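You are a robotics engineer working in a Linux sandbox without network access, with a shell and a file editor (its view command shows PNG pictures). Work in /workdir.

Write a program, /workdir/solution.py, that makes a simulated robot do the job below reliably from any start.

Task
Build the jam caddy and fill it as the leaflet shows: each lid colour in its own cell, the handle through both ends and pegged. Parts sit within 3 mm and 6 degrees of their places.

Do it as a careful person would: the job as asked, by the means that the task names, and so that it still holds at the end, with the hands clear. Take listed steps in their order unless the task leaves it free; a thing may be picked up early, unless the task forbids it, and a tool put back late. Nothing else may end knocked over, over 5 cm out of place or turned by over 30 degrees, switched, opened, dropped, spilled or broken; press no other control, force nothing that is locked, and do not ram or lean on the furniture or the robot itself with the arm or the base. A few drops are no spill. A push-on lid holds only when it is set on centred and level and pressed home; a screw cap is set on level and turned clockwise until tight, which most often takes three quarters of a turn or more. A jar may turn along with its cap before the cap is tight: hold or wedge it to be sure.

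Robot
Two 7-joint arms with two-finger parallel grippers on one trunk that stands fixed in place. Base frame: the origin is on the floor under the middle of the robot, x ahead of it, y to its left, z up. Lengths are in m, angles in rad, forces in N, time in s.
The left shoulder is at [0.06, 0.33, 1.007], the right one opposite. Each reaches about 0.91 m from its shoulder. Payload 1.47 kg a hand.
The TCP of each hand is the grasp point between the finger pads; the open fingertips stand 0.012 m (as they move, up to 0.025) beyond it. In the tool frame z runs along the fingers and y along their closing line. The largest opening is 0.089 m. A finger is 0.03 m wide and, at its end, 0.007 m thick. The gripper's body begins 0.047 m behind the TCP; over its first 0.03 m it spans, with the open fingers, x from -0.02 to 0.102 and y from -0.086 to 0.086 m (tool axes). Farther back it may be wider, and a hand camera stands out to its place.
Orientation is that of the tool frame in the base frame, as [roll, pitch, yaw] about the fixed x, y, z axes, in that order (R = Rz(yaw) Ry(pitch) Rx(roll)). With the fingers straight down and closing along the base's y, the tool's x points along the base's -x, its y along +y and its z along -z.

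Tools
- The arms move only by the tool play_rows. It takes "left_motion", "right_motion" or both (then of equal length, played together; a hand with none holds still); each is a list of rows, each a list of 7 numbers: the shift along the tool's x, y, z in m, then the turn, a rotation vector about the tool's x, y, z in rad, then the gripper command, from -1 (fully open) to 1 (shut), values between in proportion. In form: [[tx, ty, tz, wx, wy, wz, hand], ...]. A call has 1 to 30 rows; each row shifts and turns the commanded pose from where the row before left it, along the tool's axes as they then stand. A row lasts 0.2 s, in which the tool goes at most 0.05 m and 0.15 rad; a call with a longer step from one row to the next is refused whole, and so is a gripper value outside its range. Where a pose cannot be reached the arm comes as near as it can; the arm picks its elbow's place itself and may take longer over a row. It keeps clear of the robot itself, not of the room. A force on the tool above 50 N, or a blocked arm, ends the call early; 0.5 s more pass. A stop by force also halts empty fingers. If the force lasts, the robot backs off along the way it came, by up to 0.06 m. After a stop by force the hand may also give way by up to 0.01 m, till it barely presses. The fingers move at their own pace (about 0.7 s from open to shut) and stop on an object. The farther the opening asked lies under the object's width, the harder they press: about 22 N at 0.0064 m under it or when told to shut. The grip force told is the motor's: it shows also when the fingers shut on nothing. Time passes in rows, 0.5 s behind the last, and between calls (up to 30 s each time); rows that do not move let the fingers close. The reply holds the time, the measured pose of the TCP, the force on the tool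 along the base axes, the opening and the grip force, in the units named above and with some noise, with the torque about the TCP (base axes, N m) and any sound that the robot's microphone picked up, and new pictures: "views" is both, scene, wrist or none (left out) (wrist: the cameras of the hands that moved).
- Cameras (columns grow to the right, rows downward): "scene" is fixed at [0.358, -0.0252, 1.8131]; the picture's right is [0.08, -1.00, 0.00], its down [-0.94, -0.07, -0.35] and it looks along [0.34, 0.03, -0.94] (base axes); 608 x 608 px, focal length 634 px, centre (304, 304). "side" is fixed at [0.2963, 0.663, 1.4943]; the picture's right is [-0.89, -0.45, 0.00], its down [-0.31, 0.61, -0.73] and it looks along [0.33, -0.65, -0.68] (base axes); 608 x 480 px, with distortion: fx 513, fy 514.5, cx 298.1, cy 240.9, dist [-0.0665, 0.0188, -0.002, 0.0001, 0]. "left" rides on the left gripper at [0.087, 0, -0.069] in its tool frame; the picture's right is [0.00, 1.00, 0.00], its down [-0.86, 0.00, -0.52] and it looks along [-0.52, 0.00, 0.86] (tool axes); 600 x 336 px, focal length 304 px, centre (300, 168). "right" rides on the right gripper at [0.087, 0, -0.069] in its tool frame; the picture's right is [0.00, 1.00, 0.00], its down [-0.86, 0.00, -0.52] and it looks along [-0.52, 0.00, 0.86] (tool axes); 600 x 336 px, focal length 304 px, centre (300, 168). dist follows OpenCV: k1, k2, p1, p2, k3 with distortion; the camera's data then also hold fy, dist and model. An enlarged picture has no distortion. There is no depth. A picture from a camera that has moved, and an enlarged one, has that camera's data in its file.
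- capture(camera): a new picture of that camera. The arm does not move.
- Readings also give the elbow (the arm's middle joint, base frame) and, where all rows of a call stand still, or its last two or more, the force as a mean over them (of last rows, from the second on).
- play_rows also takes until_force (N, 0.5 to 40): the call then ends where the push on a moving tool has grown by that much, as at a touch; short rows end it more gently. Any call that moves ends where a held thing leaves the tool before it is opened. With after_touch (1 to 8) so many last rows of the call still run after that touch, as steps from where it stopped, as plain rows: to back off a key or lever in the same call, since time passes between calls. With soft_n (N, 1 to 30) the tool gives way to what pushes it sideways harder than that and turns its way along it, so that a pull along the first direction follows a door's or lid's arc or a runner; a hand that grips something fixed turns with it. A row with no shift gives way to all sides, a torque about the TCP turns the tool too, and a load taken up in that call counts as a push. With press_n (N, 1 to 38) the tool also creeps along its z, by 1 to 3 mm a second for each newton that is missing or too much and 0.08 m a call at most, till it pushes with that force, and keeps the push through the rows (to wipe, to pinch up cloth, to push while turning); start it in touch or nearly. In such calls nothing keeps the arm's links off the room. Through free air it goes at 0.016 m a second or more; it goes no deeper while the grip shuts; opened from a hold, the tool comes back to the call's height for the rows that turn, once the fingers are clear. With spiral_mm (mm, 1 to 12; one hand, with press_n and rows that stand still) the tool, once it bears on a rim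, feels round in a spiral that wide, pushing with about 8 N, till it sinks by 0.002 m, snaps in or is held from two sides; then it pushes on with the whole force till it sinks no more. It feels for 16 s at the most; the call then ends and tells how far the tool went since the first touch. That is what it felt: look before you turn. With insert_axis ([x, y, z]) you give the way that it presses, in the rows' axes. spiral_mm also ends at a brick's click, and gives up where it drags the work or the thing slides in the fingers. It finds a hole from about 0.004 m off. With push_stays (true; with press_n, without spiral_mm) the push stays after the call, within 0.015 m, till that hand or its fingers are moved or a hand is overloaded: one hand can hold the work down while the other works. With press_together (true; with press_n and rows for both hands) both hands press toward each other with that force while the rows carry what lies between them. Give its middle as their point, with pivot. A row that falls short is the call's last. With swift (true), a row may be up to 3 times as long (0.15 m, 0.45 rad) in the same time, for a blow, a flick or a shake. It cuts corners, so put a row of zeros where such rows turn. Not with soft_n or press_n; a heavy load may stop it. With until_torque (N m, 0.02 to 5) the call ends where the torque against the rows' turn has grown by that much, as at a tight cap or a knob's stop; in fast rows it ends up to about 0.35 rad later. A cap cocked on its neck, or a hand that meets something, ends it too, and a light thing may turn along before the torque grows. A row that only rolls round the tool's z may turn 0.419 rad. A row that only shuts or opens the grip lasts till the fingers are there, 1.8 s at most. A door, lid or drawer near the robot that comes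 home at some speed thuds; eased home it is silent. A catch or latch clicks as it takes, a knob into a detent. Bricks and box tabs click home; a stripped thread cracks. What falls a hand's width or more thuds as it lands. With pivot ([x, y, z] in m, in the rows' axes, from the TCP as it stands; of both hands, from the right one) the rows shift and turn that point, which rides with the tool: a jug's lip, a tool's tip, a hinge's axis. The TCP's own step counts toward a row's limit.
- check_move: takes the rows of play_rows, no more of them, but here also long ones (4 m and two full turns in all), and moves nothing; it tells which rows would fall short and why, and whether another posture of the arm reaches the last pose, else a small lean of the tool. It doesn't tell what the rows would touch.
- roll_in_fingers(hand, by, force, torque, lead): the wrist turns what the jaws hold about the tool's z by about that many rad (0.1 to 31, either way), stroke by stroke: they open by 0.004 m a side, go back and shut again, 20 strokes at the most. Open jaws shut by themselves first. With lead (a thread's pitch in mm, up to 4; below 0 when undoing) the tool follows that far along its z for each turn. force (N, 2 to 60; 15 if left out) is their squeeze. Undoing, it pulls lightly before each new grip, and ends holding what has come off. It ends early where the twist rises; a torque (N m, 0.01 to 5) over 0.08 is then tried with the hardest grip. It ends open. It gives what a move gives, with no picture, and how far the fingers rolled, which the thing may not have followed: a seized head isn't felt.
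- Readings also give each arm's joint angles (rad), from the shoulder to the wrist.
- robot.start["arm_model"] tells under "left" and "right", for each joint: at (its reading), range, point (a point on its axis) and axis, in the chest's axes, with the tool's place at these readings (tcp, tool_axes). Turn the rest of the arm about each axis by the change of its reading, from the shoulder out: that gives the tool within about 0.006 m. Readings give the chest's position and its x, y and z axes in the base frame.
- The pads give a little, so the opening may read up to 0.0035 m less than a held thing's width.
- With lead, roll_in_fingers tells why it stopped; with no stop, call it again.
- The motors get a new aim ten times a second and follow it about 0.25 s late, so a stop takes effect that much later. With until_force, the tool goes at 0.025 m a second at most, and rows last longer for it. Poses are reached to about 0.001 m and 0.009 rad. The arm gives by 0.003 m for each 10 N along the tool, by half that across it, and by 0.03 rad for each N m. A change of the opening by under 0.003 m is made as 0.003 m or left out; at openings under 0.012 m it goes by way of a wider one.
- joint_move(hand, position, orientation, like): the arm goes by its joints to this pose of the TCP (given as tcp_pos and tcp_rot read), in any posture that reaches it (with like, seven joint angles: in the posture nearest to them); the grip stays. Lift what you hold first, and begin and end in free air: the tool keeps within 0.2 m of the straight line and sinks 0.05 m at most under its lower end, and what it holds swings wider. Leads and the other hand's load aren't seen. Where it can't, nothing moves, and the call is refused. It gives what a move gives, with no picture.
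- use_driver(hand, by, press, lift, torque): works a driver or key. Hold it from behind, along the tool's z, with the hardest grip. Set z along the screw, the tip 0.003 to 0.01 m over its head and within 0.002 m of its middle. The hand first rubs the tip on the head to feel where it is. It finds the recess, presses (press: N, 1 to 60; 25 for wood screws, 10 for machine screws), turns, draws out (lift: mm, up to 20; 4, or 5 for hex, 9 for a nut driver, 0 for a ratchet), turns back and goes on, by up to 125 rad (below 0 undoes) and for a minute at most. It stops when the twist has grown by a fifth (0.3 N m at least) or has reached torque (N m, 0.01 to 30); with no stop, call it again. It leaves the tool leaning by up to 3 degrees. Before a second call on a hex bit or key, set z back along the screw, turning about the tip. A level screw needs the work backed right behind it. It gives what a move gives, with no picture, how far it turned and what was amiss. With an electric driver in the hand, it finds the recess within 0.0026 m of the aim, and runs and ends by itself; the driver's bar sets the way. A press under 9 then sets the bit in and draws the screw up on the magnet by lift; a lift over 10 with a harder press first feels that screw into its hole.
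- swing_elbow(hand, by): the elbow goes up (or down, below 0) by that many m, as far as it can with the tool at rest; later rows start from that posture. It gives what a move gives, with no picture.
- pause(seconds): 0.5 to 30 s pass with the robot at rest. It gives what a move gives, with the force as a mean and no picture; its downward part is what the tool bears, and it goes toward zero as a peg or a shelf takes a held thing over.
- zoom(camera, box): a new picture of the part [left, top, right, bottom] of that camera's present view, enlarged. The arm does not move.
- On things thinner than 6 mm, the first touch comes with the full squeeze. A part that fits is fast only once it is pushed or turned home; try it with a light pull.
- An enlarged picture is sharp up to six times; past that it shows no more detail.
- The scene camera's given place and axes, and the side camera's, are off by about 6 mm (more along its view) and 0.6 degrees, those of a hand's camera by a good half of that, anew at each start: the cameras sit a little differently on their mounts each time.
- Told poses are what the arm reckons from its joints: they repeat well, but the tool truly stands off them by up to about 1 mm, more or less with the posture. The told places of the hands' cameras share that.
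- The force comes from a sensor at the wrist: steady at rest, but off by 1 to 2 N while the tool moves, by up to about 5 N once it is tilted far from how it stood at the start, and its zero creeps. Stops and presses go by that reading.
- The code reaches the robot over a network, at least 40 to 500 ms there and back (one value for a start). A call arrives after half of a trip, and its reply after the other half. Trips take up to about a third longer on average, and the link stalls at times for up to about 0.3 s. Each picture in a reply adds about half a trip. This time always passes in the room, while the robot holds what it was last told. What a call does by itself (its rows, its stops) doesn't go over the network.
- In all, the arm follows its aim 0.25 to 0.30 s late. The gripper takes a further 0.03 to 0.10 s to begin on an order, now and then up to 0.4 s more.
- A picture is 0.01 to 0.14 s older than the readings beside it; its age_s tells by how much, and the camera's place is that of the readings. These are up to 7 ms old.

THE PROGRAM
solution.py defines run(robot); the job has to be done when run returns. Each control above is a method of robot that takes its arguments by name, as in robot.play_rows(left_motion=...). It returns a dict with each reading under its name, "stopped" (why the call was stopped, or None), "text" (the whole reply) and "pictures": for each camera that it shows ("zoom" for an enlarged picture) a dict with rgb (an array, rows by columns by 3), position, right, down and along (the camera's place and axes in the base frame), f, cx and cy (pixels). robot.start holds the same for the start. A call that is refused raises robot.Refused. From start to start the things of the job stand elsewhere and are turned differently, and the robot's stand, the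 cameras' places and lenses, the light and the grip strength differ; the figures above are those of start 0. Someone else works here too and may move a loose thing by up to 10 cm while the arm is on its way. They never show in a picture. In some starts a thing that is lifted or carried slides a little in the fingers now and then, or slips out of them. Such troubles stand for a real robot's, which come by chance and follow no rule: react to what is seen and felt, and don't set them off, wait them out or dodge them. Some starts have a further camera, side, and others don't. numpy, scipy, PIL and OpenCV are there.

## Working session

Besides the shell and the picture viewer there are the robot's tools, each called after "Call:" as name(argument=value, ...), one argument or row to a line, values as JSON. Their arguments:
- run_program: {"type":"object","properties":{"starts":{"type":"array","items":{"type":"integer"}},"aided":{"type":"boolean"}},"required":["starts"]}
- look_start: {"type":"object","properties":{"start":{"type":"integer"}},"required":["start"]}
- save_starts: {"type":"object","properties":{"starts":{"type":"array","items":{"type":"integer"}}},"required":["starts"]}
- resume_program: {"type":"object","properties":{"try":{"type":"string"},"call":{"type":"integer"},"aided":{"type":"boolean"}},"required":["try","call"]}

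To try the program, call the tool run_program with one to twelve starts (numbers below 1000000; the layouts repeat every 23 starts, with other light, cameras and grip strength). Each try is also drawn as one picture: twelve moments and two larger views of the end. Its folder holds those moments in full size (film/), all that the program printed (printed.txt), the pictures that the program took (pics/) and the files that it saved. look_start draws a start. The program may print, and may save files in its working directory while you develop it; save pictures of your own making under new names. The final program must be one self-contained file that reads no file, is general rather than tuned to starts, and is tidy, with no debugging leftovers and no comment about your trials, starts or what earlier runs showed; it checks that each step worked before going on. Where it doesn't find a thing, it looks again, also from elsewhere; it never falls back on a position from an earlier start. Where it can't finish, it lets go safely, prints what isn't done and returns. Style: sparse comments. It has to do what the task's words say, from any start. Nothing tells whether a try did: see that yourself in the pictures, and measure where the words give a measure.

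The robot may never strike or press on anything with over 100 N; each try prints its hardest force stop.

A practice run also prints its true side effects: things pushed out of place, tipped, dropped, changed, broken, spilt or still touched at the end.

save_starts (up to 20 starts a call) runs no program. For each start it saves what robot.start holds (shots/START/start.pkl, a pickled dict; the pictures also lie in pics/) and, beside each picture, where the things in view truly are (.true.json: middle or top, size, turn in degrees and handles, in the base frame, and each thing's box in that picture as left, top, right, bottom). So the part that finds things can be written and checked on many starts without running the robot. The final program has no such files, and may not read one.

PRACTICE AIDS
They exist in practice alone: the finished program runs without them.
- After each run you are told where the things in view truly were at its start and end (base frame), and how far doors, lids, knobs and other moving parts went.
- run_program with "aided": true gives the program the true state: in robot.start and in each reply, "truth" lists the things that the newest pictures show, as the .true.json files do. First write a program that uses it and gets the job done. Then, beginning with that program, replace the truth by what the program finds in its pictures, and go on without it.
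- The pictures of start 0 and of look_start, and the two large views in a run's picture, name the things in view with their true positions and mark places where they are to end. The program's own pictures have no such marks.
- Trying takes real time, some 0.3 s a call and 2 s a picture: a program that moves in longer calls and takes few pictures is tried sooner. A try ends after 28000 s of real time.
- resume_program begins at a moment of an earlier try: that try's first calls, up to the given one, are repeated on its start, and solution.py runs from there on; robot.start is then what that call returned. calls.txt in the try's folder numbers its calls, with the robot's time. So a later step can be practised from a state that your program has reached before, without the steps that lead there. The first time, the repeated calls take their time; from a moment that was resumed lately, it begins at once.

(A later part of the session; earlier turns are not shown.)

```bash
cd /workdir && cat src/1_geometry.py src/2_vision.py
```

```text
"""Build the jam caddy and fill it as its leaflet shows. Lengths in mm, angles in degrees."""
import itertools
from functools import cached_property, lru_cache

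import cv2
import numpy as np
from scipy import ndimage
from scipy.spatial import ConvexHull
from scipy.spatial.transform import Rotation

# ---------------------------------------------------------------- poses (4 x 4)

norm = np.linalg.norm
inv = np.linalg.inv
UP = np.array([0.0, 0.0, 1.0])


def unit(v):
    return v / max(norm(v), 1e-9)


def span(reach, step):
    return np.arange(-(reach // step), reach // step + 1) * step


def twist(v):
    """Pose from a shift and a rotation vector, or poses from rows of them."""
    v = np.array(v, float)
    T = np.tile(np.eye(4), v.shape[:-1] + (1, 1))
    T[..., :3, :3] = Rotation.from_rotvec(v[..., 3:], degrees=True).as_matrix()
    T[..., :3, 3] = v[..., :3]
    return T


def untwist(T):
    return np.r_[T[:3, 3], Rotation.from_matrix(T[:3, :3]).as_rotvec(degrees=True)]


def shift(x=0.0, y=0.0, z=0.0):
    T = np.eye(4)
    T[:3, 3] = x, y, z
    return T


def turn(x=0.0, y=0.0, z=0.0):
    return twist([0, 0, 0, x, y, z])


def about(point, T):
    return shift(*point) @ T @ shift(*-np.asarray(point))


def apply(T, points):
    return np.asarray(points, float) @ T[..., :3, :3].swapaxes(-1, -2) + (T[:3, 3] if T.ndim == 2 else T[:, None, :3, 3])


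def heading(T):
    """Turn of a thing's long (y) axis about the vertical."""
    return np.degrees(np.arctan2(-T[0, 1], T[1, 1]))


def tilt(T):
    return np.degrees(np.arccos(np.clip(T[2, 2], -1, 1)))


def wrap(angle, period=360.0):
    return (angle + period / 2) % period - period / 2


def blend(A, B, t):
    d = untwist(inv(A) @ B)
    return A @ twist(d * t)


# ---------------------------------------------------------------- shapes

def box(x0, x1, y0, y1, z0, z1):
    return np.array(list(itertools.product((x0, x1), (y0, y1), (z0, z1))), float)


def prism(outline, y0, y1):
    return np.array([(x, y, z) for x, z in outline for y in (y0, y1)], float)


def lathe(*profile, sides=32):
    a = np.arange(sides) * 2 * np.pi / sides
    return np.vstack([np.c_[r * np.cos(a), r * np.sin(a), np.full(sides, z)] for r, z in profile])


class Shape:
    """A union of convex solids, with sample points along its edges."""

    def __init__(self, solids, step=2.0, rings=()):
        hulls = [ConvexHull(s) for s in solids]
        self.solids = [s[h.vertices] for s, h in zip(solids, hulls)]
        self.planes = [np.unique(h.equations.round(5), axis=0) for h in hulls]
        self.balls = [(s.mean(0), norm(s - s.mean(0), axis=1).max()) for s in self.solids]
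        self.corners = np.vstack(self.solids)
        self.middle = (self.corners.min(0) + self.corners.max(0)) / 2
        self.radius = norm(self.corners - self.middle, axis=1).max()
        core = self.middle + np.random.default_rng(0).uniform(-0.45, 0.45, (300, 3)) * np.ptp(self.corners, axis=0)
        self.core = core[self.distance(core) < 0][:150]
        rows = []
        for h in hulls:
            for i, j in ((i, j) for i, near in enumerate(h.neighbors) for j in near if j > i):
                n1, n2 = h.equations[i, :3], h.equations[j, :3]
                if n1 @ n2 < 0.9999:
                    a, b = h.points[np.intersect1d(h.simplices[i], h.simplices[j])]
                    length = norm(b - a)
                    count = max(1, int(length / step))
                    for t in (np.arange(count) + 0.5) / count:
                        rows.append([*(a + t * (b - a)), *((b - a) / length), *n1, *n2,
                                     n1 @ n2 < 0.6, min(1.0, length / step)])
        rows = np.array(rows)
        P, N1, N2 = rows[:, :3], rows[:, 6:9], rows[:, 9:12]
        self.skin = np.vstack([P, self.corners])
        buried = (self.distance(P + 0.4 * N1 - 0.1 * N2) < 0) | (self.distance(P + 0.4 * N2 - 0.1 * N1) < 0)
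        rows = [rows[~buried]]
        for centre, radius, up in rings:
            c, s = np.cos(np.arange(20) * np.pi / 10), np.sin(np.arange(20) * np.pi / 10)
            rows.append(np.c_[centre + radius * np.c_[c, s, 0 * c], -s, c, 0 * c,
                              np.tile([0, 0, up, 0, 0, up, 1, 1.5], (20, 1))])
        rows = np.vstack(rows)
        self.points, self.tangents, self.n1, self.n2 = (rows[:, k:k + 3] for k in (0, 3, 6, 9))
        self.sharp, self.weight = rows[:, 12] > 0, rows[:, 13]

    def distance(self, points):
        """A lower bound of each point's distance; below 0 inside."""
        return np.min([(points @ p[:, :3].T + p[:, 3]).max(1) for p in self.planes], axis=0)

    def hides(self, points, eye, margin):
        hidden = np.zeros(len(points), bool)
        rays = eye - points
        length2 = (rays ** 2).sum(1)
        for planes, (centre, radius) in zip(self.planes, self.balls):
            if (planes[:, :3] @ eye + planes[:, 3]).max() < 8:
                continue
            t = np.clip(((centre - points) * rays).sum(1) / length2, 0, 1)
            k = np.flatnonzero((norm(points + t[:, None] * rays - centre, axis=1) < radius + 4) & ~hidden)
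            if len(k):
                a = points[k] @ planes[:, :3].T + planes[:, 3] - margin
                b = rays[k] @ planes[:, :3].T
                t = -a / np.where(np.abs(b) < 1e-9, 1e-9, b)
                hidden[k] = np.where(b < 0, t, 0).max(1).clip(0) < np.where(b >= 0, t, 1).min(1).clip(None, 1)
        return hidden


def gap(shape_a, pose_a, shape_b, pose_b):
    """Clearance between two placed shapes, up to 30."""
    best = 30.0
    for a, b, T in ((shape_a, shape_b, inv(pose_b) @ pose_a), (shape_b, shape_a, inv(pose_a) @ pose_b)):
        if norm(apply(T, a.middle) - b.middle) > a.radius + b.radius + best:
            break
        P = apply(T, a.skin)
        P = P[((P > b.corners.min(0) - best) & (P < b.corners.max(0) + best)).all(1)]
        if len(P):
            best = min(best, b.distance(P).min())
    return best


def apart(shape, A, B):
    return norm(apply(A, shape.corners) - apply(B, shape.corners), axis=1).max()


# The caddy's axes: x across it (away from the robot), y along it, z up from its underside.
BOARD_Z = 731.0
FLOOR, WALL, PEAK = 8.0, 46.0, 127.8
GABLE_IN, GABLE_OUT = 85.4, 93.3
SLAT_X, NOTCH_Y, CELL_X, CELL_Y = 59.15, 27.85, 30.8, 55.65
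NOTCH_Z, HOLE_Z, PEG_Y = 17.0, 108.7, 102.0
PLANK_H, JAR_H, PEG_SHAFT, PEG_H = 34.0, 58.0, 22.0, 40.0
BOTH = (1, -1)


def frame_solids():
    solids = [box(-70.4, 70.4, -GABLE_OUT, GABLE_OUT, 0, FLOOR)]
    for s in BOTH:
        inner, outer, rib = s * GABLE_IN, s * GABLE_OUT, s * 80.5
        solids += [box(-70.2, 70.2, inner, outer, FLOOR, WALL),
                   prism([(-52.3, WALL), (52.3, WALL), (22, 99.9), (-22, 99.9)], inner, outer),
                   prism([(-22, 117.5), (22, 117.5), (15, PEAK), (-15, PEAK)], inner, outer)]
        for t in BOTH:
            solids += [box(t * 63.3, t * 70.2, rib, inner, FLOOR, WALL),
                       box(t * 6.5, t * 55.0, rib, inner, FLOOR, WALL),
                       box(t * 8.6, t * 22, inner, outer, 99.9, 117.5)]
    return solids


def rails(inner, half_length):
    return Shape([box(s * inner, s * (inner + 6.8), -half_length, half_length, 0, 12) for s in BOTH])


SHAPES = {
    "board": Shape([box(-260, 260, -470, 470, -9, 0)], step=40),
    "frame": Shape(frame_solids()),
    "slat": Shape([np.vstack([box(-3.4, 3.4, -83.7, 83.7, 1, 33), box(-2.4, 2.4, -84.7, 84.7, 1, 33),
                              box(-2.4, 2.4, -83.7, 83.7, 0, PLANK_H)])]),
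    "long divider": Shape([box(-5.9, 5.9, -84.7, 84.7, 0, 16.7), box(-5.9, 5.9, -24.2, 24.2, 16.7, PLANK_H)]
                          + [box(-5.9, 5.9, s * 31.5, s * 84.7, 16.7, PLANK_H) for s in BOTH]),
    "short divider": Shape([box(-2.9, 2.9, -54.5, 54.5, 17.3, PLANK_H)]
                           + [box(-2.9, 2.9, s * 6.6, s * 54.5, 0, 17.3) for s in BOTH]),
    "jar": Shape([lathe((21, 0), (23, 2), (23, 43), (21, 45)), lathe((23, 45), (23, 57.3), (22.3, JAR_H))]),
    "handle": Shape([np.vstack([box(-8, 8, -116.7, 116.7, 2.1, 13.9), box(-5.9, 5.9, -116.7, 116.7, 0, 16),
                                box(-5.7, 5.7, -119, 119, 3.5, 12.5), box(-4.5, 4.5, -119, 119, 2.3, 13.7)])],
                    rings=[((0, s * PEG_Y, z), 3.3, up) for s in BOTH for z, up in ((16, 1), (0, -1))]),
    "peg": Shape([lathe((2, 0), (3, 2), (3, PEG_SHAFT), sides=16),
                  lathe((6.8, PEG_SHAFT), (6.8, PEG_H - 1.3), (5.5, PEG_H), sides=24)], step=1.0),
}
ROUND = ("jar", "peg")
# What bears a round thing's colour: the lid, the head.
MARKS = {"jar": Shape(SHAPES["jar"].solids[1:]), "peg": Shape(SHAPES["peg"].solids[1:])}
HOLDERS = {
    "slat": rails(4.4, 50), "long divider": rails(6.9, 50), "short divider": rails(3.9, 40),
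    "handle": Shape([box(-15, 15, s * 66, s * 77, -10, 0) for s in BOTH]),
    "peg": Shape([lathe((10.5, -1), (10.5, 20))]),
}
# The standing leaflet and the wall on the right, in the board's axes.
SURROUNDINGS = Shape([prism([(75, 0), (220, 275), (230, 0)], -215, 215), box(-500, 300, -560, -520, 0, 700)], step=40)

# ---------------------------------------------------------------- the hand

OPEN = 89.0
POINT_DOWN = turn(y=180)
HAND_CAMERA = shift(87, 0, -69) @ turn(y=-31.21) @ turn(z=90)


def tip_reach(opening):
    """How far the fingertips stand beyond the TCP."""
    return np.sqrt(58 ** 2 - (opening / 2 - 7) ** 2) - 33.1


@lru_cache(maxsize=None)
def hand_shape(opening):
    y, z = opening / 2, tip_reach(opening)
    corner_y, corner_z = np.interp(opening, (0, 46, OPEN), (55, 73, 87)), np.interp(opening, (0, OPEN), (-36, -62))
    solids = [np.vstack([box(-21, 21, -48, 48, -47, -48), box(-29, 29, -50, 50, -90, -91),
                         box(-38, 38, -44, 44, -145, -146)]),
              lathe((46, -146), (50, -290), sides=8),
              box(-56, -28, -17, 17, -120, -79),
              prism([(95, -63), (111, -86), (88, -98), (74, -75)], -14, 14),
              prism([(33, -126), (33, -112), (80, -82), (87, -92)], -6, 6)]
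    for s in BOTH:
        knuckle = box(-1, 1, s * (y + 3), s * (y + 18), z - 52, z - 37)
        solids += [box(-15.5, 15.5, s * y, s * (y + 6.5), z - 38, z),
                   box(-8.5, 8.5, s * (y + 5), s * (y + 12.5), z - 40, z - 7),
                   np.vstack([knuckle * (13, 1, 1), box(-13, 13, s * 12, s * 28, -60, -55)]),
                   np.vstack([knuckle * (8, 1, 1),
                              box(-8, 8, s * (corner_y - 10), s * corner_y, corner_z - 8, corner_z + 3),
                              box(-8, 8, s * 44, s * 50, corner_z - 25, corner_z - 20)])]
    return Shape(solids, step=4.0)


def hand_at(opening):
    return hand_shape(int(round(np.clip(opening, 0, OPEN))))


class Thing:
    """pose is in the axes of parent (the robot if None, a hand's name, another thing); goal in those of base."""

    def __init__(self, kind, pose, colour=None, shape=None, parent=None):
        self.kind, self.pose, self.colour, self.parent = kind, pose, colour, parent
        self.shape = shape or SHAPES[kind]
        self.name = f"{colour} jar" if kind == "jar" else kind
        self.base = self.goal = None
        self.misses = 0


# ---------------------------------------------------------------- pictures

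# Hue range and saturation range, after balancing on the cream board.
COLOURS = {
    "red": (-14, 13, 0.45, 1), "orange": (15, 40, 0.55, 1), "yellow": (46, 68, 0.42, 1),
    "green": (80, 130, 0.35, 1), "blue": (205, 245, 0.42, 1), "purple": (262, 315, 0.3, 1),
    "wood": (8, 42, 0.24, 1), "pine": (22, 56, 0.13, 0.68), "paint": (85, 175, 0.14, 1),
    "pink": (-14, 10, 0.25, 1), "cream": (-180, 180, 0, 0.16),
}
LIDS = ("red", "orange", "yellow", "green", "blue", "purple")
OPPONENT = np.array([[0.33, 0.33, 0.33], [1.2, -1.2, 0], [0.7, 0.7, -1.4]], np.float32).T


def sample(image, uv):
    return cv2.remap(image, uv.astype(np.float32), None, cv2.INTER_LINEAR, borderMode=cv2.BORDER_REPLICATE)


class View:
    """One picture, with where its camera and both hands stood."""

    def __init__(self, camera, picture, mount, hands, cream=(1.0, 0.89, 0.7)):
        self.camera, self.mount, self.hands = camera, mount, hands
        self.rgb = np.asarray(picture["rgb"])[..., :3]
        self.told = shift(*np.asarray(picture["position"]) * 1000)
        axes = np.array([picture["right"], picture["down"], picture["along"]]).T
        self.told[:3, :3] = Rotation.from_matrix(axes).as_matrix()
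        self.f, self.centre = picture["f"], np.array([picture["cx"], picture["cy"]]) - 0.5
        self.size = np.array(self.rgb.shape[1::-1])
        self.nudge, self.maps = np.eye(4), {}
        self.small = cv2.resize(self.rgb, None, fx=0.125, fy=0.125, interpolation=cv2.INTER_AREA) + 2.0
        self.grid = np.dstack(np.meshgrid(*(np.linspace(0, 1, n) for n in self.small.shape[1::-1])))
        x, y, _ = np.moveaxis(self.ground(self.grid * self.size, BOARD_Z), 2, 0)
        red, _, blue = np.moveaxis(self.small, 2, 0)
        self.pale = ((x > 500) & (x < 850) & (np.abs(y) < 520) & (self.small.min(2) > 50) & (red < 252)
                     & (blue > 0.5 * red) & (blue < 0.97 * red))
        self.cream = np.median((self.small / red[..., None])[self.pale], 0) if self.pale.mean() > 0.2 else cream
        self.gain = (np.mean(self.cream) / np.array(self.cream)).astype(np.float32)
        self.image = cv2.GaussianBlur(self.rgb.astype(np.float32), (0, 0), 0.7) * self.gain

    @cached_property
    def tones(self):
        """The picture relative to the colour that the board has at each place in it."""
        u, v = 2 * self.grid.reshape(-1, 2).T - 1
        A, logs = np.c_[u * 0 + 1, u, v, u * u, u * v, v * v], np.log(self.small * self.gain).reshape(-1, 3)
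        level = np.percentile(logs, 75)
        weight = use = 1.0 * (self.pale.ravel() & (np.ptp(logs, axis=1) < 0.2))
        for spread in (0.15, 0.1, 0.06):
            field = level + A @ np.linalg.solve(A.T @ (A * weight[:, None]) + np.diag([0.3, 1, 1, 2, 2, 2]),
                                                A.T @ ((logs - level) * weight[:, None]))
            weight = use / (1 + (np.abs(logs - field).max(1) / spread) ** 2) ** 2
        field = np.exp(field).reshape(self.small.shape).astype(np.float32)
        return (self.image + 2) / cv2.resize(field, self.rgb.shape[1::-1])

    @property
    def pose(self):
        return self.told @ self.mount.pose @ self.nudge

    def project(self, points):
        c = apply(inv(self.pose), points)
        depth = c[..., 2]
        return c[..., :2] / np.maximum(depth, 1.0)[..., None] * self.f + self.centre, depth

    def ground(self, uv, z):
        """Where the rays through these pixels meet the level z."""
        T = self.pose
        uv = (np.asarray(uv, float) - self.centre) / self.f
        rays = np.concatenate([uv, np.ones_like(uv[..., :1])], axis=-1) @ T[:3, :3].T
        return T[:3, 3] + rays * ((z - T[2, 3]) / np.minimum(rays[..., 2:], -1e-3))

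    def inside(self, uv, border=2):
        return ((uv >= border) & (uv <= self.size - 1 - border)).all(-1)

    def place(self, thing):
        if thing.parent is None:
            return thing.pose
        if isinstance(thing.parent, str):
            return self.hands[thing.parent][0] @ thing.pose
        return self.place(thing.parent) @ thing.pose

    def colour(self, name):
        """How much each pixel is of that colour, from 0 to 1."""
        if name not in self.maps:
            h0, h1, s0, s1 = COLOURS[name]
            hue, sat, value = cv2.split(cv2.cvtColor(self.tones, cv2.COLOR_RGB2HSV))
            off = np.abs(wrap(hue - (h0 + h1) / 2)) - (h1 - h0) / 2
            if name == "pine":
                sat = sat + 0.15 * np.log(value)
            self.maps[name] = (np.clip(1 - off / 6, 0, 1) * np.clip(0.5 + (sat - s0) / (0.8 * s0 + 1e-6), 0, 1)
                               * np.clip(1 - (sat - s1) / 0.1, 0, 1) * np.clip(value / 0.05 - 1, 0, 1))
        return self.maps[name]

    def outlines(self, shape, T):
        """Each solid's outline in pixels."""
        out = []
        for solid in shape.solids:
            uv, depth = self.project(apply(T, solid))
            if depth.min() > 12:
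                out.append(cv2.convexHull(uv.clip(-20000, 20000).astype(np.float32))[:, 0])
        return out

    def cover(self, placed, grow=0):
        mask = np.zeros(self.rgb.shape[:2], np.uint8)
        for shape, T in placed:
            for outline in self.outlines(shape, T):
                cv2.fillConvexPoly(mask, (outline * 8).round().astype(np.int32), 1, shift=3)
        return cv2.dilate(mask, np.ones((2 * grow + 1,) * 2, np.uint8)) > 0

    def hand_shapes(self):
        return [(hand_at(opening), T) for T, opening in self.hands.values()]

    def unhidden(self, X, thing, others):
        """Which of the thing's points are in the picture, with nothing else in front."""
        uv, depth = self.project(X)
        keep, eye = self.inside(uv, 5) & (depth > 30), self.pose[:3, 3]
        blockers = [(o.shape, self.place(o), -0.2 if o.parent is thing else 0.6) for o in others if o is not thing]
        for other, placed, margin in blockers + [(s, p, 1.2) for s, p in self.hand_shapes()]:
            back = inv(placed)
            keep[keep] = ~other.hides(apply(back, X[keep]), apply(back, eye), margin)
        return keep

    def tint(self, thing, others):
        """How much each visible sample of the thing has its colour."""
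        X = apply(self.place(thing), MARKS.get(thing.kind, thing.shape).core)
        column, row = self.project(X[self.unhidden(X, thing, others)])[0].round().astype(int).T
        return self.colour(thing.colour)[row, column]

    def edges(self, thing, others):
        """The thing's edge samples that show: indices, points, pixels, normals, pixels per mm and weights."""
        shape, T = thing.shape, self.place(thing)
        eye = apply(inv(T), self.pose[:3, 3])
        rays = eye - shape.points
        rays /= norm(rays, axis=1)[:, None]
        a, b = (rays * shape.n1).sum(1), (rays * shape.n2).sum(1)
        outline = a * b < 0
        k = np.flatnonzero((outline | (shape.sharp & (a > 0.1) & (b > 0.1)))
                           & (np.abs((rays * shape.tangents).sum(1)) < 0.96))
        k = k[~shape.hides(shape.points[k], eye, -0.2)]
        X = apply(T, shape.points[k])
        uv, depth = self.project(X)
        keep = self.unhidden(X, thing, others) & (X[:, 2] > BOARD_Z + 2.5)
        k, X, uv, depth = k[keep], X[keep], uv[keep], depth[keep]
        along = self.project(X + 0.1 * shape.tangents[k] @ T[:3, :3].T)[0] - uv
        normals = np.c_[-along[:, 1], along[:, 0]] / norm(along, axis=1)[:, None]
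        return k, X, uv, normals, self.f / depth, np.where(outline[k], 1.0, 0.5) * shape.weight[k]

    def nearest_edge(self, uv, normals, reach):
        """Offset along each normal to the best colour step within reach (pixels), and its contrast."""
        d = span(np.ceil(reach.max()) + 1.5, 0.5)
        tangents = np.c_[normals[:, 1], -normals[:, 0]]
        profile = 0
        for side in (-1.5, 0, 1.5):
            q = (uv[:, None] + normals[:, None] * d[:, None] + side * tangents[:, None]).astype(np.float32)
            profile = profile + cv2.remap(self.image, q[..., 0], q[..., 1], cv2.INTER_CUBIC,
                                          borderMode=cv2.BORDER_REPLICATE) / 3
        step = norm((profile[:, 2:] - profile[:, :-2]) @ OPPONENT, axis=2)
        contrast = step[:, 1:-1] / (profile[:, 2:-2].mean(2) + 25)
        peak = (step[:, 1:-1] >= step[:, 2:]) & (step[:, 1:-1] > step[:, :-2])
        d = d[2:-2]
        score = peak * np.minimum(contrast, 0.2 + 0.2 * contrast) * np.exp(-(d / reach[:, None]) ** 2)
        k, i = score.argmax(1), np.arange(len(uv))
        a, b, c = step[i, k], step[i, k + 1], step[i, k + 2]
        found = (score[i, k] > 0) & (np.abs(d[k]) < 1.5 * reach)
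        return (d[k] + 0.25 * (a - c) / np.minimum(a - 2 * b + c, -1e-6)) * found, contrast[i, k] * found


class Mount:
    """How a camera truly sits, against where it is told to be."""

    def __init__(self):
        self.pose = np.eye(4)


FINE = (2.5, 2, 1.5, 1.2, 0.9, 0.7, 0.6)
COARSE = (6, 5, 4, 3) + FINE


def fit(views, used, world, free, reaches=FINE):
    """Move the free things, mounts and views until the edges of the used things match the pictures.

    free maps each of them to the spread of its six degrees of freedom, in its own axes.
    Returns, for each used thing, the share of its edge samples that match and their whole weight.
    """
    slot = {key: slice(6 * i, 6 * i + 6) for i, key in enumerate(free)}
    field = {key: "nudge" if isinstance(key, View) else "pose" for key in free}
    first = {key: getattr(key, field[key]).copy() for key in free}
    stiffness = np.concatenate([1 / np.maximum(np.array(s, float), 1e-4) ** 2 for s in free.values()] or [[]])
    tally = {}

    def slopes(T, X, direction):
        local, pull = apply(inv(T), X), direction @ T[:3, :3]
        return np.c_[pull, np.radians(np.cross(local, pull))]

    for reach in reaches:
        rows = []
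        for view, thing in itertools.product(views, used):
            k, X, uv, normals, scale, weight = view.edges(thing, world)
            if len(k) < 4:
                continue
            window = np.maximum(reach * scale, 1.5)
            offset, contrast = view.nearest_edge(uv, normals, window)
            camera = view.pose
            across = np.c_[normals, -((uv - view.centre) / view.f * normals).sum(1)] @ camera[:3, :3].T
            J = np.zeros((len(k), len(stiffness)))
            link = thing
            while isinstance(link, Thing):
                if link in slot:
                    J[:, slot[link]] = slopes(view.place(link), X, across)
                link = link.parent
            for key in (view, view.mount):
                if key in slot:
                    J[:, slot[key]] = -slopes(camera, X, across)
            noise = 2.5 ** 2 * (0.2 ** 2 + (0.25 / scale) ** 2)
            rows.append((J, offset / scale, weight * np.clip(contrast / 0.12, 0, 1) ** 2 / noise,
                         0.45 * window / scale, contrast, weight, np.full(len(k), used.index(thing)),
                         np.maximum(0.6, 0.8 / scale)))
        if not rows:
            return {thing: (0.0, 0) for thing in used}
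        J, miss, trust, width, contrast, weight, owner, allowed = (np.concatenate(c) for c in zip(*rows))
        delta = np.zeros(len(stiffness))
        if free:
            drift = np.concatenate([untwist(inv(first[key]) @ getattr(key, field[key])) for key in free])
            for _ in range(6):
                w = trust / (1 + ((miss - J @ delta) / width) ** 2) ** 2
                delta = np.linalg.solve(J.T @ (J * w[:, None]) + np.diag(stiffness),
                                        J.T @ (w * miss) - stiffness * drift)
            for key in free:
                setattr(key, field[key], getattr(key, field[key]) @ twist(delta[slot[key]]))
        good = (np.abs(miss - J @ delta) < allowed) & (contrast > 0.05)
        for i, thing in enumerate(used):
            total = weight[owner == i].sum()
            tally[thing] = (weight[good & (owner == i)].sum() / max(total, 1e-6), total)
    return tally


def plainest(views, thing, world, poses):
    """The one of these poses, all near the thing's own in attitude, at which its edges show best."""
    score = np.zeros(len(poses))
    for view in views:
        k, _, _, normals, scale, weight = view.edges(thing, world)
        every = slice(None, None, 1 + len(k) // 300)
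        k, side, weight = k[every], (normals * np.maximum(scale, 1)[:, None])[every], weight[every] * every.step
        for i in range(0, len(poses) if len(k) else 0, 1000):
            placed = view.place(thing) @ inv(thing.pose) @ poses[i:i + 1000]
            uv = view.project(apply(placed, thing.shape.points[k]))[0]
            a, b = (sample(view.image, uv + s * side) for s in BOTH)
            contrast = norm((a - b) @ OPPONENT, axis=2) / ((a + b).mean(2) / 2 + 25)
            score[i:i + 1000] += np.minimum(contrast, 0.2) @ weight
    return poses[score.argmax()]


def scan(views, thing, world, *ranges):
    """The thing's pose, shifted and turned about its middle over these six ranges, whose edges show best."""
    moves = twist(np.array(list(itertools.product(*(np.atleast_1d(r) for r in ranges))), float))
    return plainest(views, thing, world, thing.pose @ about(thing.shape.middle, moves))


def tinted(views, thing, world):
    tint = np.concatenate([view.tint(thing, world) for view in views])
    return tint.sum() / (len(tint) + 2)


def settle(views, thing, world, starts, spread):
    """Fit one thing from each start and keep the best. Returns the shares of its edges and colour that show."""
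    results = []
    for thing.pose, reaches in starts:
        share, weight = fit(views, [thing], world, {thing: spread}, reaches)[thing]
        results.append((share * weight / (weight + 1), tinted(views, thing, world), thing.pose))
    share, tint, thing.pose = max(results, key=lambda r: r[0] + 0.3 * r[1])
    return share, tint


def spot(view, shape, like, known, guess, reach, turns=(0,), cell=1.5):
    """Slide and turn the shape's outline over a colour map, near the guess. Returns the best pose and its score.

    like is the map; known marks the pixels that count.
    """
    middle = apply(guess, shape.middle)
    level = middle[2]
    candidates = []
    for angle in turns:
        T = about(middle, turn(z=angle)) @ guess
        candidates.append((T, [(view.ground(o, level)[:, :2] - middle[:2]) / cell for o in view.outlines(shape, T)]))
    if not all(outlines for _, outlines in candidates):
        return guess, 0.0
    band = max(2, int(round(max(min(5.0, shape.radius / 5), shape.radius / 25) / cell)))
    half = int(min(np.abs(np.vstack([o for _, outlines in candidates for o in outlines])).max(), 400)) + band + 2
    slide = int(np.ceil(reach / cell))
    axis = np.arange(-half - slide, half + slide + 1) * cell
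    X, Y = np.meshgrid(middle[0] + axis, middle[1] + axis)
    uv, depth = view.project(np.dstack([X, Y, np.full(X.shape, level)]))
    uv = uv.astype(np.float32)
    counts = cv2.remap(known.astype(np.float32), uv[..., 0], uv[..., 1], cv2.INTER_LINEAR) * (depth > 1)
    like = cv2.remap(like, uv[..., 0], uv[..., 1], cv2.INTER_LINEAR) * counts
    best = guess, 0.0
    for T, outlines in candidates:
        body = np.zeros((2 * half + 1,) * 2, np.uint8)
        for outline in outlines:
            cv2.fillConvexPoly(body, ((outline + half) * 16).round().astype(np.int32), 1, shift=4)
        ring = cv2.dilate(body, cv2.getStructuringElement(cv2.MORPH_ELLIPSE, (2 * band + 1,) * 2)) - body
        score = 0
        for mask, sign in ((body, 1), (ring, -1)):
            hit, seen = (cv2.matchTemplate(m, mask.astype(np.float32), cv2.TM_CCORR) for m in (like, counts))
            score = score + sign * hit / (0.85 * seen + 0.15 * mask.sum())
        row, column = np.unravel_index(score.argmax(), score.shape)
        if score[row, column] > best[1]:
            best = shift((column - slide) * cell, (row - slide) * cell) @ T, float(score[row, column])
    return best


def blobs(like, least):
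    """Centre, area and pixels of each patch of a colour map."""
    count, labels, stats, centres = cv2.connectedComponentsWithStats((like > 0.5).astype(np.uint8))
    order = [i for i in np.argsort(-stats[:, 4]) if i and stats[i, 4] >= least]
    return [(centres[i], stats[i, 4], np.argwhere(labels == i)[:, ::-1]) for i in order[:12]]


def read_plan(view, axes):
    """The lid colours of the leaflet's view from above: {(row, column): colour}, rows from near, columns from right."""
    discs = {c: [(p, a) for p, a, _ in blobs(view.colour(c), 12)] for c in LIDS if c != "orange"}
    cells = list(itertools.product(range(2), range(3)))
    for anchor, area in discs["blue"]:
        size = np.sqrt(area)
        picks = {}
        for colour, found in discs.items():
            near = [(a, tuple(p)) for p, a in found if norm(p - anchor) < 5.5 * size and 0.35 < a / area < 3]
            if near:
                picks[colour] = max(near)[1]
        if len(picks) < len(discs):
            continue
        P = apply(inv(axes), view.ground(list(picks.values()), BOARD_Z + 30))[:, :2]
        for layout in itertools.permutations(cells, len(picks)):
            A = np.c_[np.array(layout), np.ones(len(layout))]
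            (row, column, _), *_ = solution = np.linalg.lstsq(A, P, rcond=None)
            if (row[0] > 1.5 * abs(row[1]) and column[1] > 1.5 * abs(column[0])
                    and np.abs(A @ solution[0] - P).max() < 0.15 * column[1]):
                plan = dict(zip(layout, picks))
                return {cell: plan.get(cell, "orange") for cell in cells}
    return None
```

```bash
cd /workdir && cat src/3_arm.py src/4_world.py
```

```text
# ---------------------------------------------------------------- the robot

UPPER_ARM, FOREARM, WRIST_BACK, WRIST_SIDE = 297.7, 351.2, 247.0, 76.0


class Trouble(Exception):
    """A step that could not be finished."""


def tool(yaw, lean=0.0):
    """Fingers down. At yaw 90 the camera is on the right, at 180 on the far side; leaning raises it."""
    return turn(z=yaw) @ POINT_DOWN @ turn(y=lean)


def raised(T, height):
    return shift(z=height) @ T


def withdrawn(T, distance):
    """The tool drawn back as straight up as its pads allow."""
    way = UP - T[2, 1] * T[:3, 1]
    return shift(*(distance * way / norm(way))) @ T


def camera_at(eye, target, yaw):
    """The tool's pose that points its camera from the eye at the target."""
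    along = unit(target - eye)
    right = turn(z=yaw)[:3, 1]
    right = unit(right - along * (right @ along))
    T = shift(*eye)
    T[:3, :3] = np.c_[right, np.cross(along, right), along]
    return T @ inv(HAND_CAMERA)


def steps_between(A, B, stride):
    """Poses from A to B; the hand turns by way of yaw 180, where the wrist has room."""
    a, b = heading(A) % 360, heading(B) % 360
    RA, RB = turn(z=-a) @ shift(*-A[:3, 3]) @ A, turn(z=-b) @ shift(*-B[:3, 3]) @ B
    angle = abs(b - a) + norm(untwist(inv(RA) @ RB)[3:])
    count = max(1, int(np.ceil(max(norm(B[:3, 3] - A[:3, 3]) / stride, angle / 7.5))))
    return [shift(*(A[:3, 3] + t * (B[:3, 3] - A[:3, 3]))) @ turn(z=a + t * (b - a)) @ blend(RA, RB, t)
            for t in np.arange(1, count + 1) / count]


class Hand:
    def __init__(self, rig, side, start):
        self.rig, self.side, self.sign = rig, side, 1 if side == "left" else -1
        self.shoulder = (np.array(start["chest position"]) + start["arm_model"][side]["point"][1]) * 1000
        self.command, self.load, self.width = -1.0, None, 0.0
        self.read(start)
        self.aim = self.pose

    def read(self, reply):
        if f"{self.side}_tcp_pos" in reply:
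            self.pose = shift(*np.array(reply[f"{self.side}_tcp_pos"]) * 1000)
            self.pose[:3, :3] = Rotation.from_euler("xyz", reply[f"{self.side}_tcp_rot"]).as_matrix()
            self.opening = reply[f"{self.side}_width"] * 1000
            self.force = np.array(reply.get(f"{self.side}_mean force", reply[f"{self.side}_ft_force"]))
            self.joints = np.array(reply[f"{self.side}_joint angles"])
            self.elbow = np.array(reply[f"{self.side}_elbow"]) * 1000

    def wrist(self, T):
        """From the shoulder to the end of the forearm."""
        back = apply(T, (0, 0, -WRIST_BACK)) - self.shoulder
        return back - WRIST_SIDE * unit(back - T[:3, 2] * (back @ T[:3, 2]))

    def spare_reach(self, T):
        return UPPER_ARM + FOREARM - norm(self.wrist(T))

    def wrist_bend(self, T):
        """The angle from the forearm to the tool, with the elbow on top. Near 0 the arm flails."""
        wrist = self.wrist(T)
        length = norm(wrist)
        corner = np.arccos(np.clip((length ** 2 + FOREARM ** 2 - UPPER_ARM ** 2) / (2 * length * FOREARM), -1, 1))
        pitch = np.arcsin(wrist[2] / length) - corner - 0.22
        return np.degrees(np.arccos(np.r_[np.cos(pitch) * unit(wrist[:2]), np.sin(pitch)] @ T[:3, 2]))

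    def bearing(self, T):
        x, y, _ = apply(T, (0, 0, -WRIST_BACK)) - self.shoulder
        return np.degrees(np.arctan2(y, x))

    def wrist_turn(self, T):
        return heading(T) % 360 - 180 - self.bearing(T)

    def within_reach(self, T):
        while self.spare_reach(T) < 15:
            T = shift(*(5 * unit(self.shoulder[:2] - T[:2, 3]))) @ T
        return T

    def play(self, steps, guard=None):
        """Play rows. Tells whether they ended at a touch."""
        rows = [[*map(float, s[:3] / 1000), *map(float, np.radians(s[3:])), self.command] for s in steps]
        options = {f"{self.side}_motion": rows} | ({"until_force": guard} if guard else {})
        stopped = self.rig.call("play_rows", **options)["stopped"] or ""
        if self.load and ("left the tool" in stopped or self.opening < self.width / 2):
            self.aim, thing, self.load = self.pose, self.load, None
            raise Trouble(f"the {thing.name} has slipped from the fingers")
        if "blocked" in stopped or (stopped and not guard and "left the tool" not in stopped):
            self.aim = self.pose
            raise Trouble(f"the {self.side} arm has met something")
        return bool(stopped)

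    def move(self, *poses, stride=40.0, guard=None, rest=0):
        """Go through the poses, stopping at a push of guard newtons. Tells whether the hand got there."""
        path = [self.aim]
        for T in poses:
            path += steps_between(path[-1], T, stride)
        steps = [untwist(inv(A) @ B) for A, B in zip(path, path[1:])] + rest * [np.zeros(6)]
        stopped = any(self.play(steps[i:i + 30], guard) for i in range(0, len(steps), 30))
        passed = [blend(A, B, t) for A, B in zip(path, path[1:]) for t in np.linspace(0, 1, 41)] if stopped else path[-1:]
        aim = min(passed, key=lambda T: norm(untwist(inv(T) @ self.pose)))
        miss = untwist(inv(aim) @ self.pose)
        on_track = norm(miss[:3]) < 3.5 and norm(miss[3:]) < 1.5
        self.aim = aim if on_track else self.pose
        return on_track and not stopped

    def step(self, by, **options):
        return self.move(shift(*by) @ self.aim, **options)

    def trim(self, T, point, way):
        """Bring a point of the tool as near to its place, across way, as the arm's steps of a millimetre allow."""
        for _ in range(2):
            angles = untwist(T @ inv(self.pose))[3:]
            angles[np.abs(angles) < 0.33] = 0
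            swing = turn(*angles)
            off = apply(T, point) - self.pose[:3, 3] - apply(swing, self.pose[:3, :3] @ point)
            off = np.where(np.abs(off) < 0.6 + np.abs(way), 0, np.round(off))
            if not (off.any() or angles.any()):
                break
            self.move(shift(*(self.aim[:3, 3] + off)) @ swing @ shift(*-self.aim[:3, 3]) @ self.aim, guard=5)

    def feel(self):
        self.play(np.zeros((3, 6)))
        return self.force

    def grip(self, opening):
        self.command = float(np.clip(1 - 2 * opening / OPEN, -1, 1))
        self.play(np.zeros((1, 6)))

    def pinch(self, width, loosely=False):
        """Shut the fingers. Tells whether something of that width is between them; if not, they open again."""
        before = self.opening
        self.grip(0)
        least, most = (2.5, width + 6) if loosely else (max(width - 3.5, width / 2), width + 2)
        if least < self.opening < most:
            return True
        self.grip(before)
        return False

    def hold(self, thing, pose):
        thing.parent, thing.pose, self.load, self.width = self.side, pose, thing, self.opening

    def tuck(self):
        """Raise an elbow that has drifted outward."""
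        outward = self.sign * unit(np.cross(UP, self.wrist(self.pose)))
        if (self.elbow - self.shoulder) @ outward > 50:
            self.rig.call("swing_elbow", hand=self.side, by=0.1)

    def repose(self, T):
        """Go to T by the joints, ending with the elbow on top."""
        turns = np.radians([-self.bearing(T), self.wrist_turn(T)]) * self.sign
        try:
            self.rig.call("joint_move", hand=self.side, position=(T[:3, 3] / 1000).tolist(),
                          orientation=Rotation.from_matrix(T[:3, :3]).as_euler("xyz").tolist(),
                          like=[float(turns[0]), 0.0, 0.0, 1.8, 0.0, 1.3, float(turns[1])])
        except Trouble:
            return False
        self.aim = self.pose
        return norm(self.pose[:3, 3] - T[:3, 3]) < 10


class Rig:
    def __init__(self, robot):
        self.robot = robot
        self.hands = {side: Hand(self, side, robot.start) for side in ("left", "right")}
        self.mounts = {camera: Mount() for camera in ("scene", "left", "right")}
        self.lenses = {camera: View(camera, robot.start["pictures"][camera], mount, {})
                       for camera, mount in self.mounts.items()}

    def call(self, name, **arguments):
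        try:
            reply = getattr(self.robot, name)(**arguments)
        except self.robot.Refused as refusal:
            raise Trouble(f"a call was refused ({refusal})") from refusal
        for hand in self.hands.values():
            hand.read(reply)
        return reply

    def look(self, camera, points=None, most=4.0):
        """A new picture, enlarged onto the points if any are given."""
        lens = self.lenses[camera]
        size = lens.size
        if points is not None:
            if camera in self.hands:
                lens.told = self.hands[camera].pose @ HAND_CAMERA
            uv = lens.project(points)[0].clip(0, lens.size)
            low, high = uv.min(0), uv.max(0)
            size = lens.size * np.clip(((high - low + 16) / lens.size).max(), 1 / most, 1)
        if size[0] < 0.9 * lens.size[0]:
            corner = ((low + high - size) / 2).clip(0, lens.size - size)
            reply = self.call("zoom", camera=camera, box=[int(round(v)) for v in (*corner, *(corner + size))])
            picture = reply["pictures"]["zoom"]
        else:
            picture = self.call("capture", camera=camera)["pictures"][camera]
        view = View(camera, picture, lens.mount, {s: (h.pose, h.opening) for s, h in self.hands.items()}, lens.cream)
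        lens.cream = view.cream
        return view


# ---------------------------------------------------------------- what stands where

PARTS = ([("frame", "wood"), ("handle", "wood")] + [("jar", colour) for colour in LIDS]
         + 2 * [("slat", "paint")] + [("long divider", "pine")] + 2 * [("short divider", "pine")]
         + 2 * [("peg", "pink")])
RESTING = {"handle": 10.0, "peg": 1.0}
FOUND = 0.4
TABLE_EDGE, LEAFLET_FOOT = -320, 110
# How far a pose may be off, for the fits.
ON_BOARD, IN_CADDY, IN_HAND = (6, 6, 0.5, 0, 0, 3), (1.5, 1.5, 2, 1, 1, 1), (0.4, 3, 3, 3, 0.5, 0.3)
OWN_VIEW, FAR_VIEW = (0.3, 0.3, 0.3, 0.04, 0.04, 0.04), (1, 1, 1, 0.1, 0.1, 0.1)
HAND_MOUNT, SCENE_MOUNT = (3, 3, 3, 0.4, 0.4, 0.4), (6, 6, 10, 0.6, 0.6, 0.6)


def bare(view, thing, world):
    """The pixels that show the near part of the board, with nothing known on it but the thing."""
    taken = [(o.shape, view.place(o)) for o in world if o is not thing and o.kind not in ("board", "holder")]
    known = ~(view.cover(taken, 2) | view.cover(view.hand_shapes(), 5))
    for board in (o for o in world if o.kind == "board" and o is not thing):
        where = apply(inv(board.pose), view.ground(view.grid * view.size, BOARD_Z))
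        near_part = (where[..., 0] > -252) & (where[..., 0] < 62) & (np.abs(where[..., 1]) < 455)
        known &= cv2.resize(near_part.astype(np.float32), view.rgb.shape[1::-1]) > 0.5
    return known


def match(view, thing, world, guesses, reach, turns, cell=1.5):
    """The pose near any of the guesses at which the thing's colour shows best, and its score."""
    known = bare(view, thing, world)
    like, shape = view.colour(thing.colour), MARKS.get(thing.kind, thing.shape)
    turns = (0,) if thing.kind in MARKS else turns
    return max((spot(view, shape, like, known, guess, reach, turns, cell) for guess in guesses),
               key=lambda found: found[1], default=(thing.pose, 0.0))


def search(views, thing, world, board):
    """Look for the thing all over the near part of the board. Returns its pose and score."""
    best = thing.pose, 0.0
    tiles = [board.pose @ shift(x, y, RESTING.get(thing.kind, 0)) for x in (-190, -50) for y in range(-420, 421, 140)]
    for turns in ((0,), span(90, 10)):
        for view in views:
            guesses = [T for T in tiles if view.inside(view.project(T[:3, 3])[0], -20)]
            pose, _ = match(view, thing, world, guesses, 80, turns, 2.0)
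            best = max(best, match(view, thing, world, [pose], 12, span(6, 1.5)), key=lambda b: b[1])
        if best[1] > 1.3 * FOUND:
            break
    return best


def sight(view, thing, world, reach=0):
    """Fix a loose thing's pose from one picture, if it shows within reach of where it was."""
    before = thing.pose
    standing = tilt(before) < 0.5 and before[2, 3] < BOARD_Z + 11
    starts = [(before, COARSE[2:])]
    if reach and standing:
        turns, cell = (span(6, 2), 1.0) if reach < 50 else (span(90, 5), 2.0)
        seen, _ = match(view, thing, world, [before], reach, turns, cell)
        for thing.pose in (before, seen):
            turns = 0 if thing.kind in ROUND else span(4, 1)
            starts.append((scan([view], thing, world, span(10, 1), span(18, 1.5), 0, 0, 0, turns), FINE))
        starts.append((seen, COARSE))
    share, tint = settle([view], thing, world, starts, ON_BOARD if standing else 6 * (0.7,))
    if share > (0.62 - 0.17 * tint if reach and standing else 0.45) and (tint > 0.25 or thing.kind == "frame"):
        return True
    thing.pose = before
    return False


def changed(view, before):
    """How much each pixel differs from an earlier picture of the same view, by more than a shadow would."""
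    now, then = (np.log(cv2.GaussianBlur(v.rgb.astype(np.float32), (0, 0), 1.5) + 12) for v in (view, before))
    d = now - then - np.median(now - then, axis=(0, 1))
    return np.max([np.ptp(d, axis=2) / 0.22, d.mean(2) / 0.3, d.mean(2) / -1.2], axis=0).clip(0, 1)


def strays(view, thing, world, before=None):
    """Patches of the thing's colour that nothing known explains: area, place, picture and pixels of each."""
    odd = bare(view, thing, world).astype(np.float32)
    if before:
        new = changed(view, before) * ~view.cover(view.hand_shapes(), 8)
        for other in (o for o in world if o.parent):
            new *= 1 - view.cover([(other.shape, view.place(other))], 3) * (view.colour(other.colour) > 0.2)
        odd = np.maximum(odd, new)
    found, least = [], 0.06 * np.sort(np.ptp(MARKS.get(thing.kind, thing.shape).corners, axis=0))[1:].prod()
    for centre, _, pixels in blobs(cv2.GaussianBlur(view.colour(thing.colour) * odd, (0, 0), 1.5), 12):
        point = view.ground(centre, BOARD_Z + 20)
        area = len(pixels) * (view.project(point)[1] / view.f) ** 2
        if area > least and TABLE_EDGE < apply(inv(world[0].pose), point)[0] < LEAFLET_FOOT:
            found.append((area, point, view, pixels))
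    return found


def placings(views, thing, pixels):
    """Poses of the thing's coloured part, unrolled, that lie behind these pixels of the last picture."""
    centre, heights = pixels.mean(0), BOARD_Z + np.arange(-6, 150, 3 if thing.kind in ROUND else 6)
    if thing.kind in ROUND:
        poses, line = [shift(*views[-1].ground(centre, z)) for z in heights], span(3, 3)
    else:
        way = np.linalg.svd(pixels - centre, full_matrices=False)[2][0]
        ends = centre + np.outer(np.percentile((pixels - centre) @ way, (1, 99)), way)
        poses, length = [], np.ptp(thing.shape.corners[:, 1])
        for levels in itertools.product(heights, heights):
            a, b = map(views[-1].ground, ends, levels)
            x, y, z = unit(b - a)
            if norm(b - a) < length + 20:
                poses += [shift(*(a + b) / 2) @ turn(z=np.degrees(np.arctan2(-x, y))) @ turn(x=np.degrees(np.arcsin(z)))
                          @ shift(y=s * (length - norm(b - a)) / 2) for s in (-1, 0, 1)]
        line = span(length / 2 - 5, 8)
    if not poses:
        return np.zeros((0, 4, 4))
    poses, votes, seen = np.array(poses), 0, 1
    for view in views:
        uv = view.project(apply(poses, np.outer(line, (0, 1, 0))))[0]
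        known = view.inside(uv) * (1 - sample(view.cover(view.hand_shapes(), 4).astype(np.float32), uv))
        votes, seen = votes + (known * sample(view.colour(thing.colour), uv)).sum(1), seen + known.sum(1)
    return poses[votes / seen > max(0.3, 0.8 * (votes / seen).max())]


def neck(views, pose):
    """How plainly the pale neck of a lying jar shows between lid and jam."""
    crest = 23 * unit(pose[2, :3] * (1, 1, 0)) + np.outer((37, 51, 42, 44, 46), UP)
    lines = np.array([apply(pose @ turn(z=a), crest) for a in span(40, 20)])
    pale = np.vstack([sample(view.tones.min(2), view.project(lines)[0]) for view in views])
    return np.median(pale[:, 2:].max(1) - pale[:, :2].max(1))


def recognise(views, thing, world, pixels):
    """Fit the thing, in any attitude, to a patch of its colour in the last picture. Tells whether it matches."""
    shape, mark, results = thing.shape, MARKS.get(thing.kind, thing.shape), []

    def judge(pose):
        thing.pose = raised(pose, max(0.0, BOARD_Z - apply(pose, shape.corners)[:, 2].min()))
        thing.pose = scan(views, thing, world, span(10, 2), span(15, 2.5), span(12, 2), 0, 0, 0)
        share, weight = fit(views, [thing], world, {thing: (10, 10, 10, 15, 15, 15)}, COARSE)[thing]
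        tint = tinted(views, thing, world)
        explained = views[-1].cover([(shape, thing.pose)], 4)[pixels[:, 1], pixels[:, 0]].mean()
        sunk = -min(gap(shape, thing.pose, o.shape, views[0].place(o)) for o in world if o.kind != "holder")
        worth = (share - 0.35) * weight * (0.5 + tint) * (0.5 + explained) * np.clip(1.5 - sunk / 4, 0.1, 1)
        results.append((worth, share > 0.5 and tint > 0.4 and explained > 0.5 and sunk < 4, thing.pose))

    poses = placings(views, thing, pixels)
    if not len(poses):
        return False
    if thing.kind in ROUND:
        attitudes = [np.eye(4), turn(x=180)] + [turn(z=a) @ turn(x=b) for a in range(0, 360, 30) for b in (45, 90)]
    else:
        attitudes = [turn(y=a) for a in range(0, 180, 15)]
    for T in attitudes:
        rolled = poses @ T @ shift(*-mark.middle)
        thing.pose = rolled[len(rolled) // 2]
        judge(plainest(views, thing, world, rolled))
    flip = about(shape.middle, turn(y=180))
    twins = {"peg": about(mark.middle, turn(x=180)), "handle": about(shape.middle, turn(y=90))}
    for _, _, pose in sorted(results, key=lambda result: -result[0])[:3]:
        judge(pose @ twins.get(thing.kind, flip))
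    _, matches, pose = max(results, key=lambda result: result[0])
    if thing.kind == "jar" and 45 < tilt(pose) < 135:
        pose = max(pose, pose @ flip, key=lambda T: neck(views, T))
    elif thing.kind in ("jar", "slat", "handle"):
        pose = min(pose, pose @ flip, key=tilt)
    clear = apply(pose, shape.corners)[:, 2].min() - BOARD_Z
    thing.pose = raised(pose, -clear if -4 < clear < 5.5 else 0)
    return matches
```

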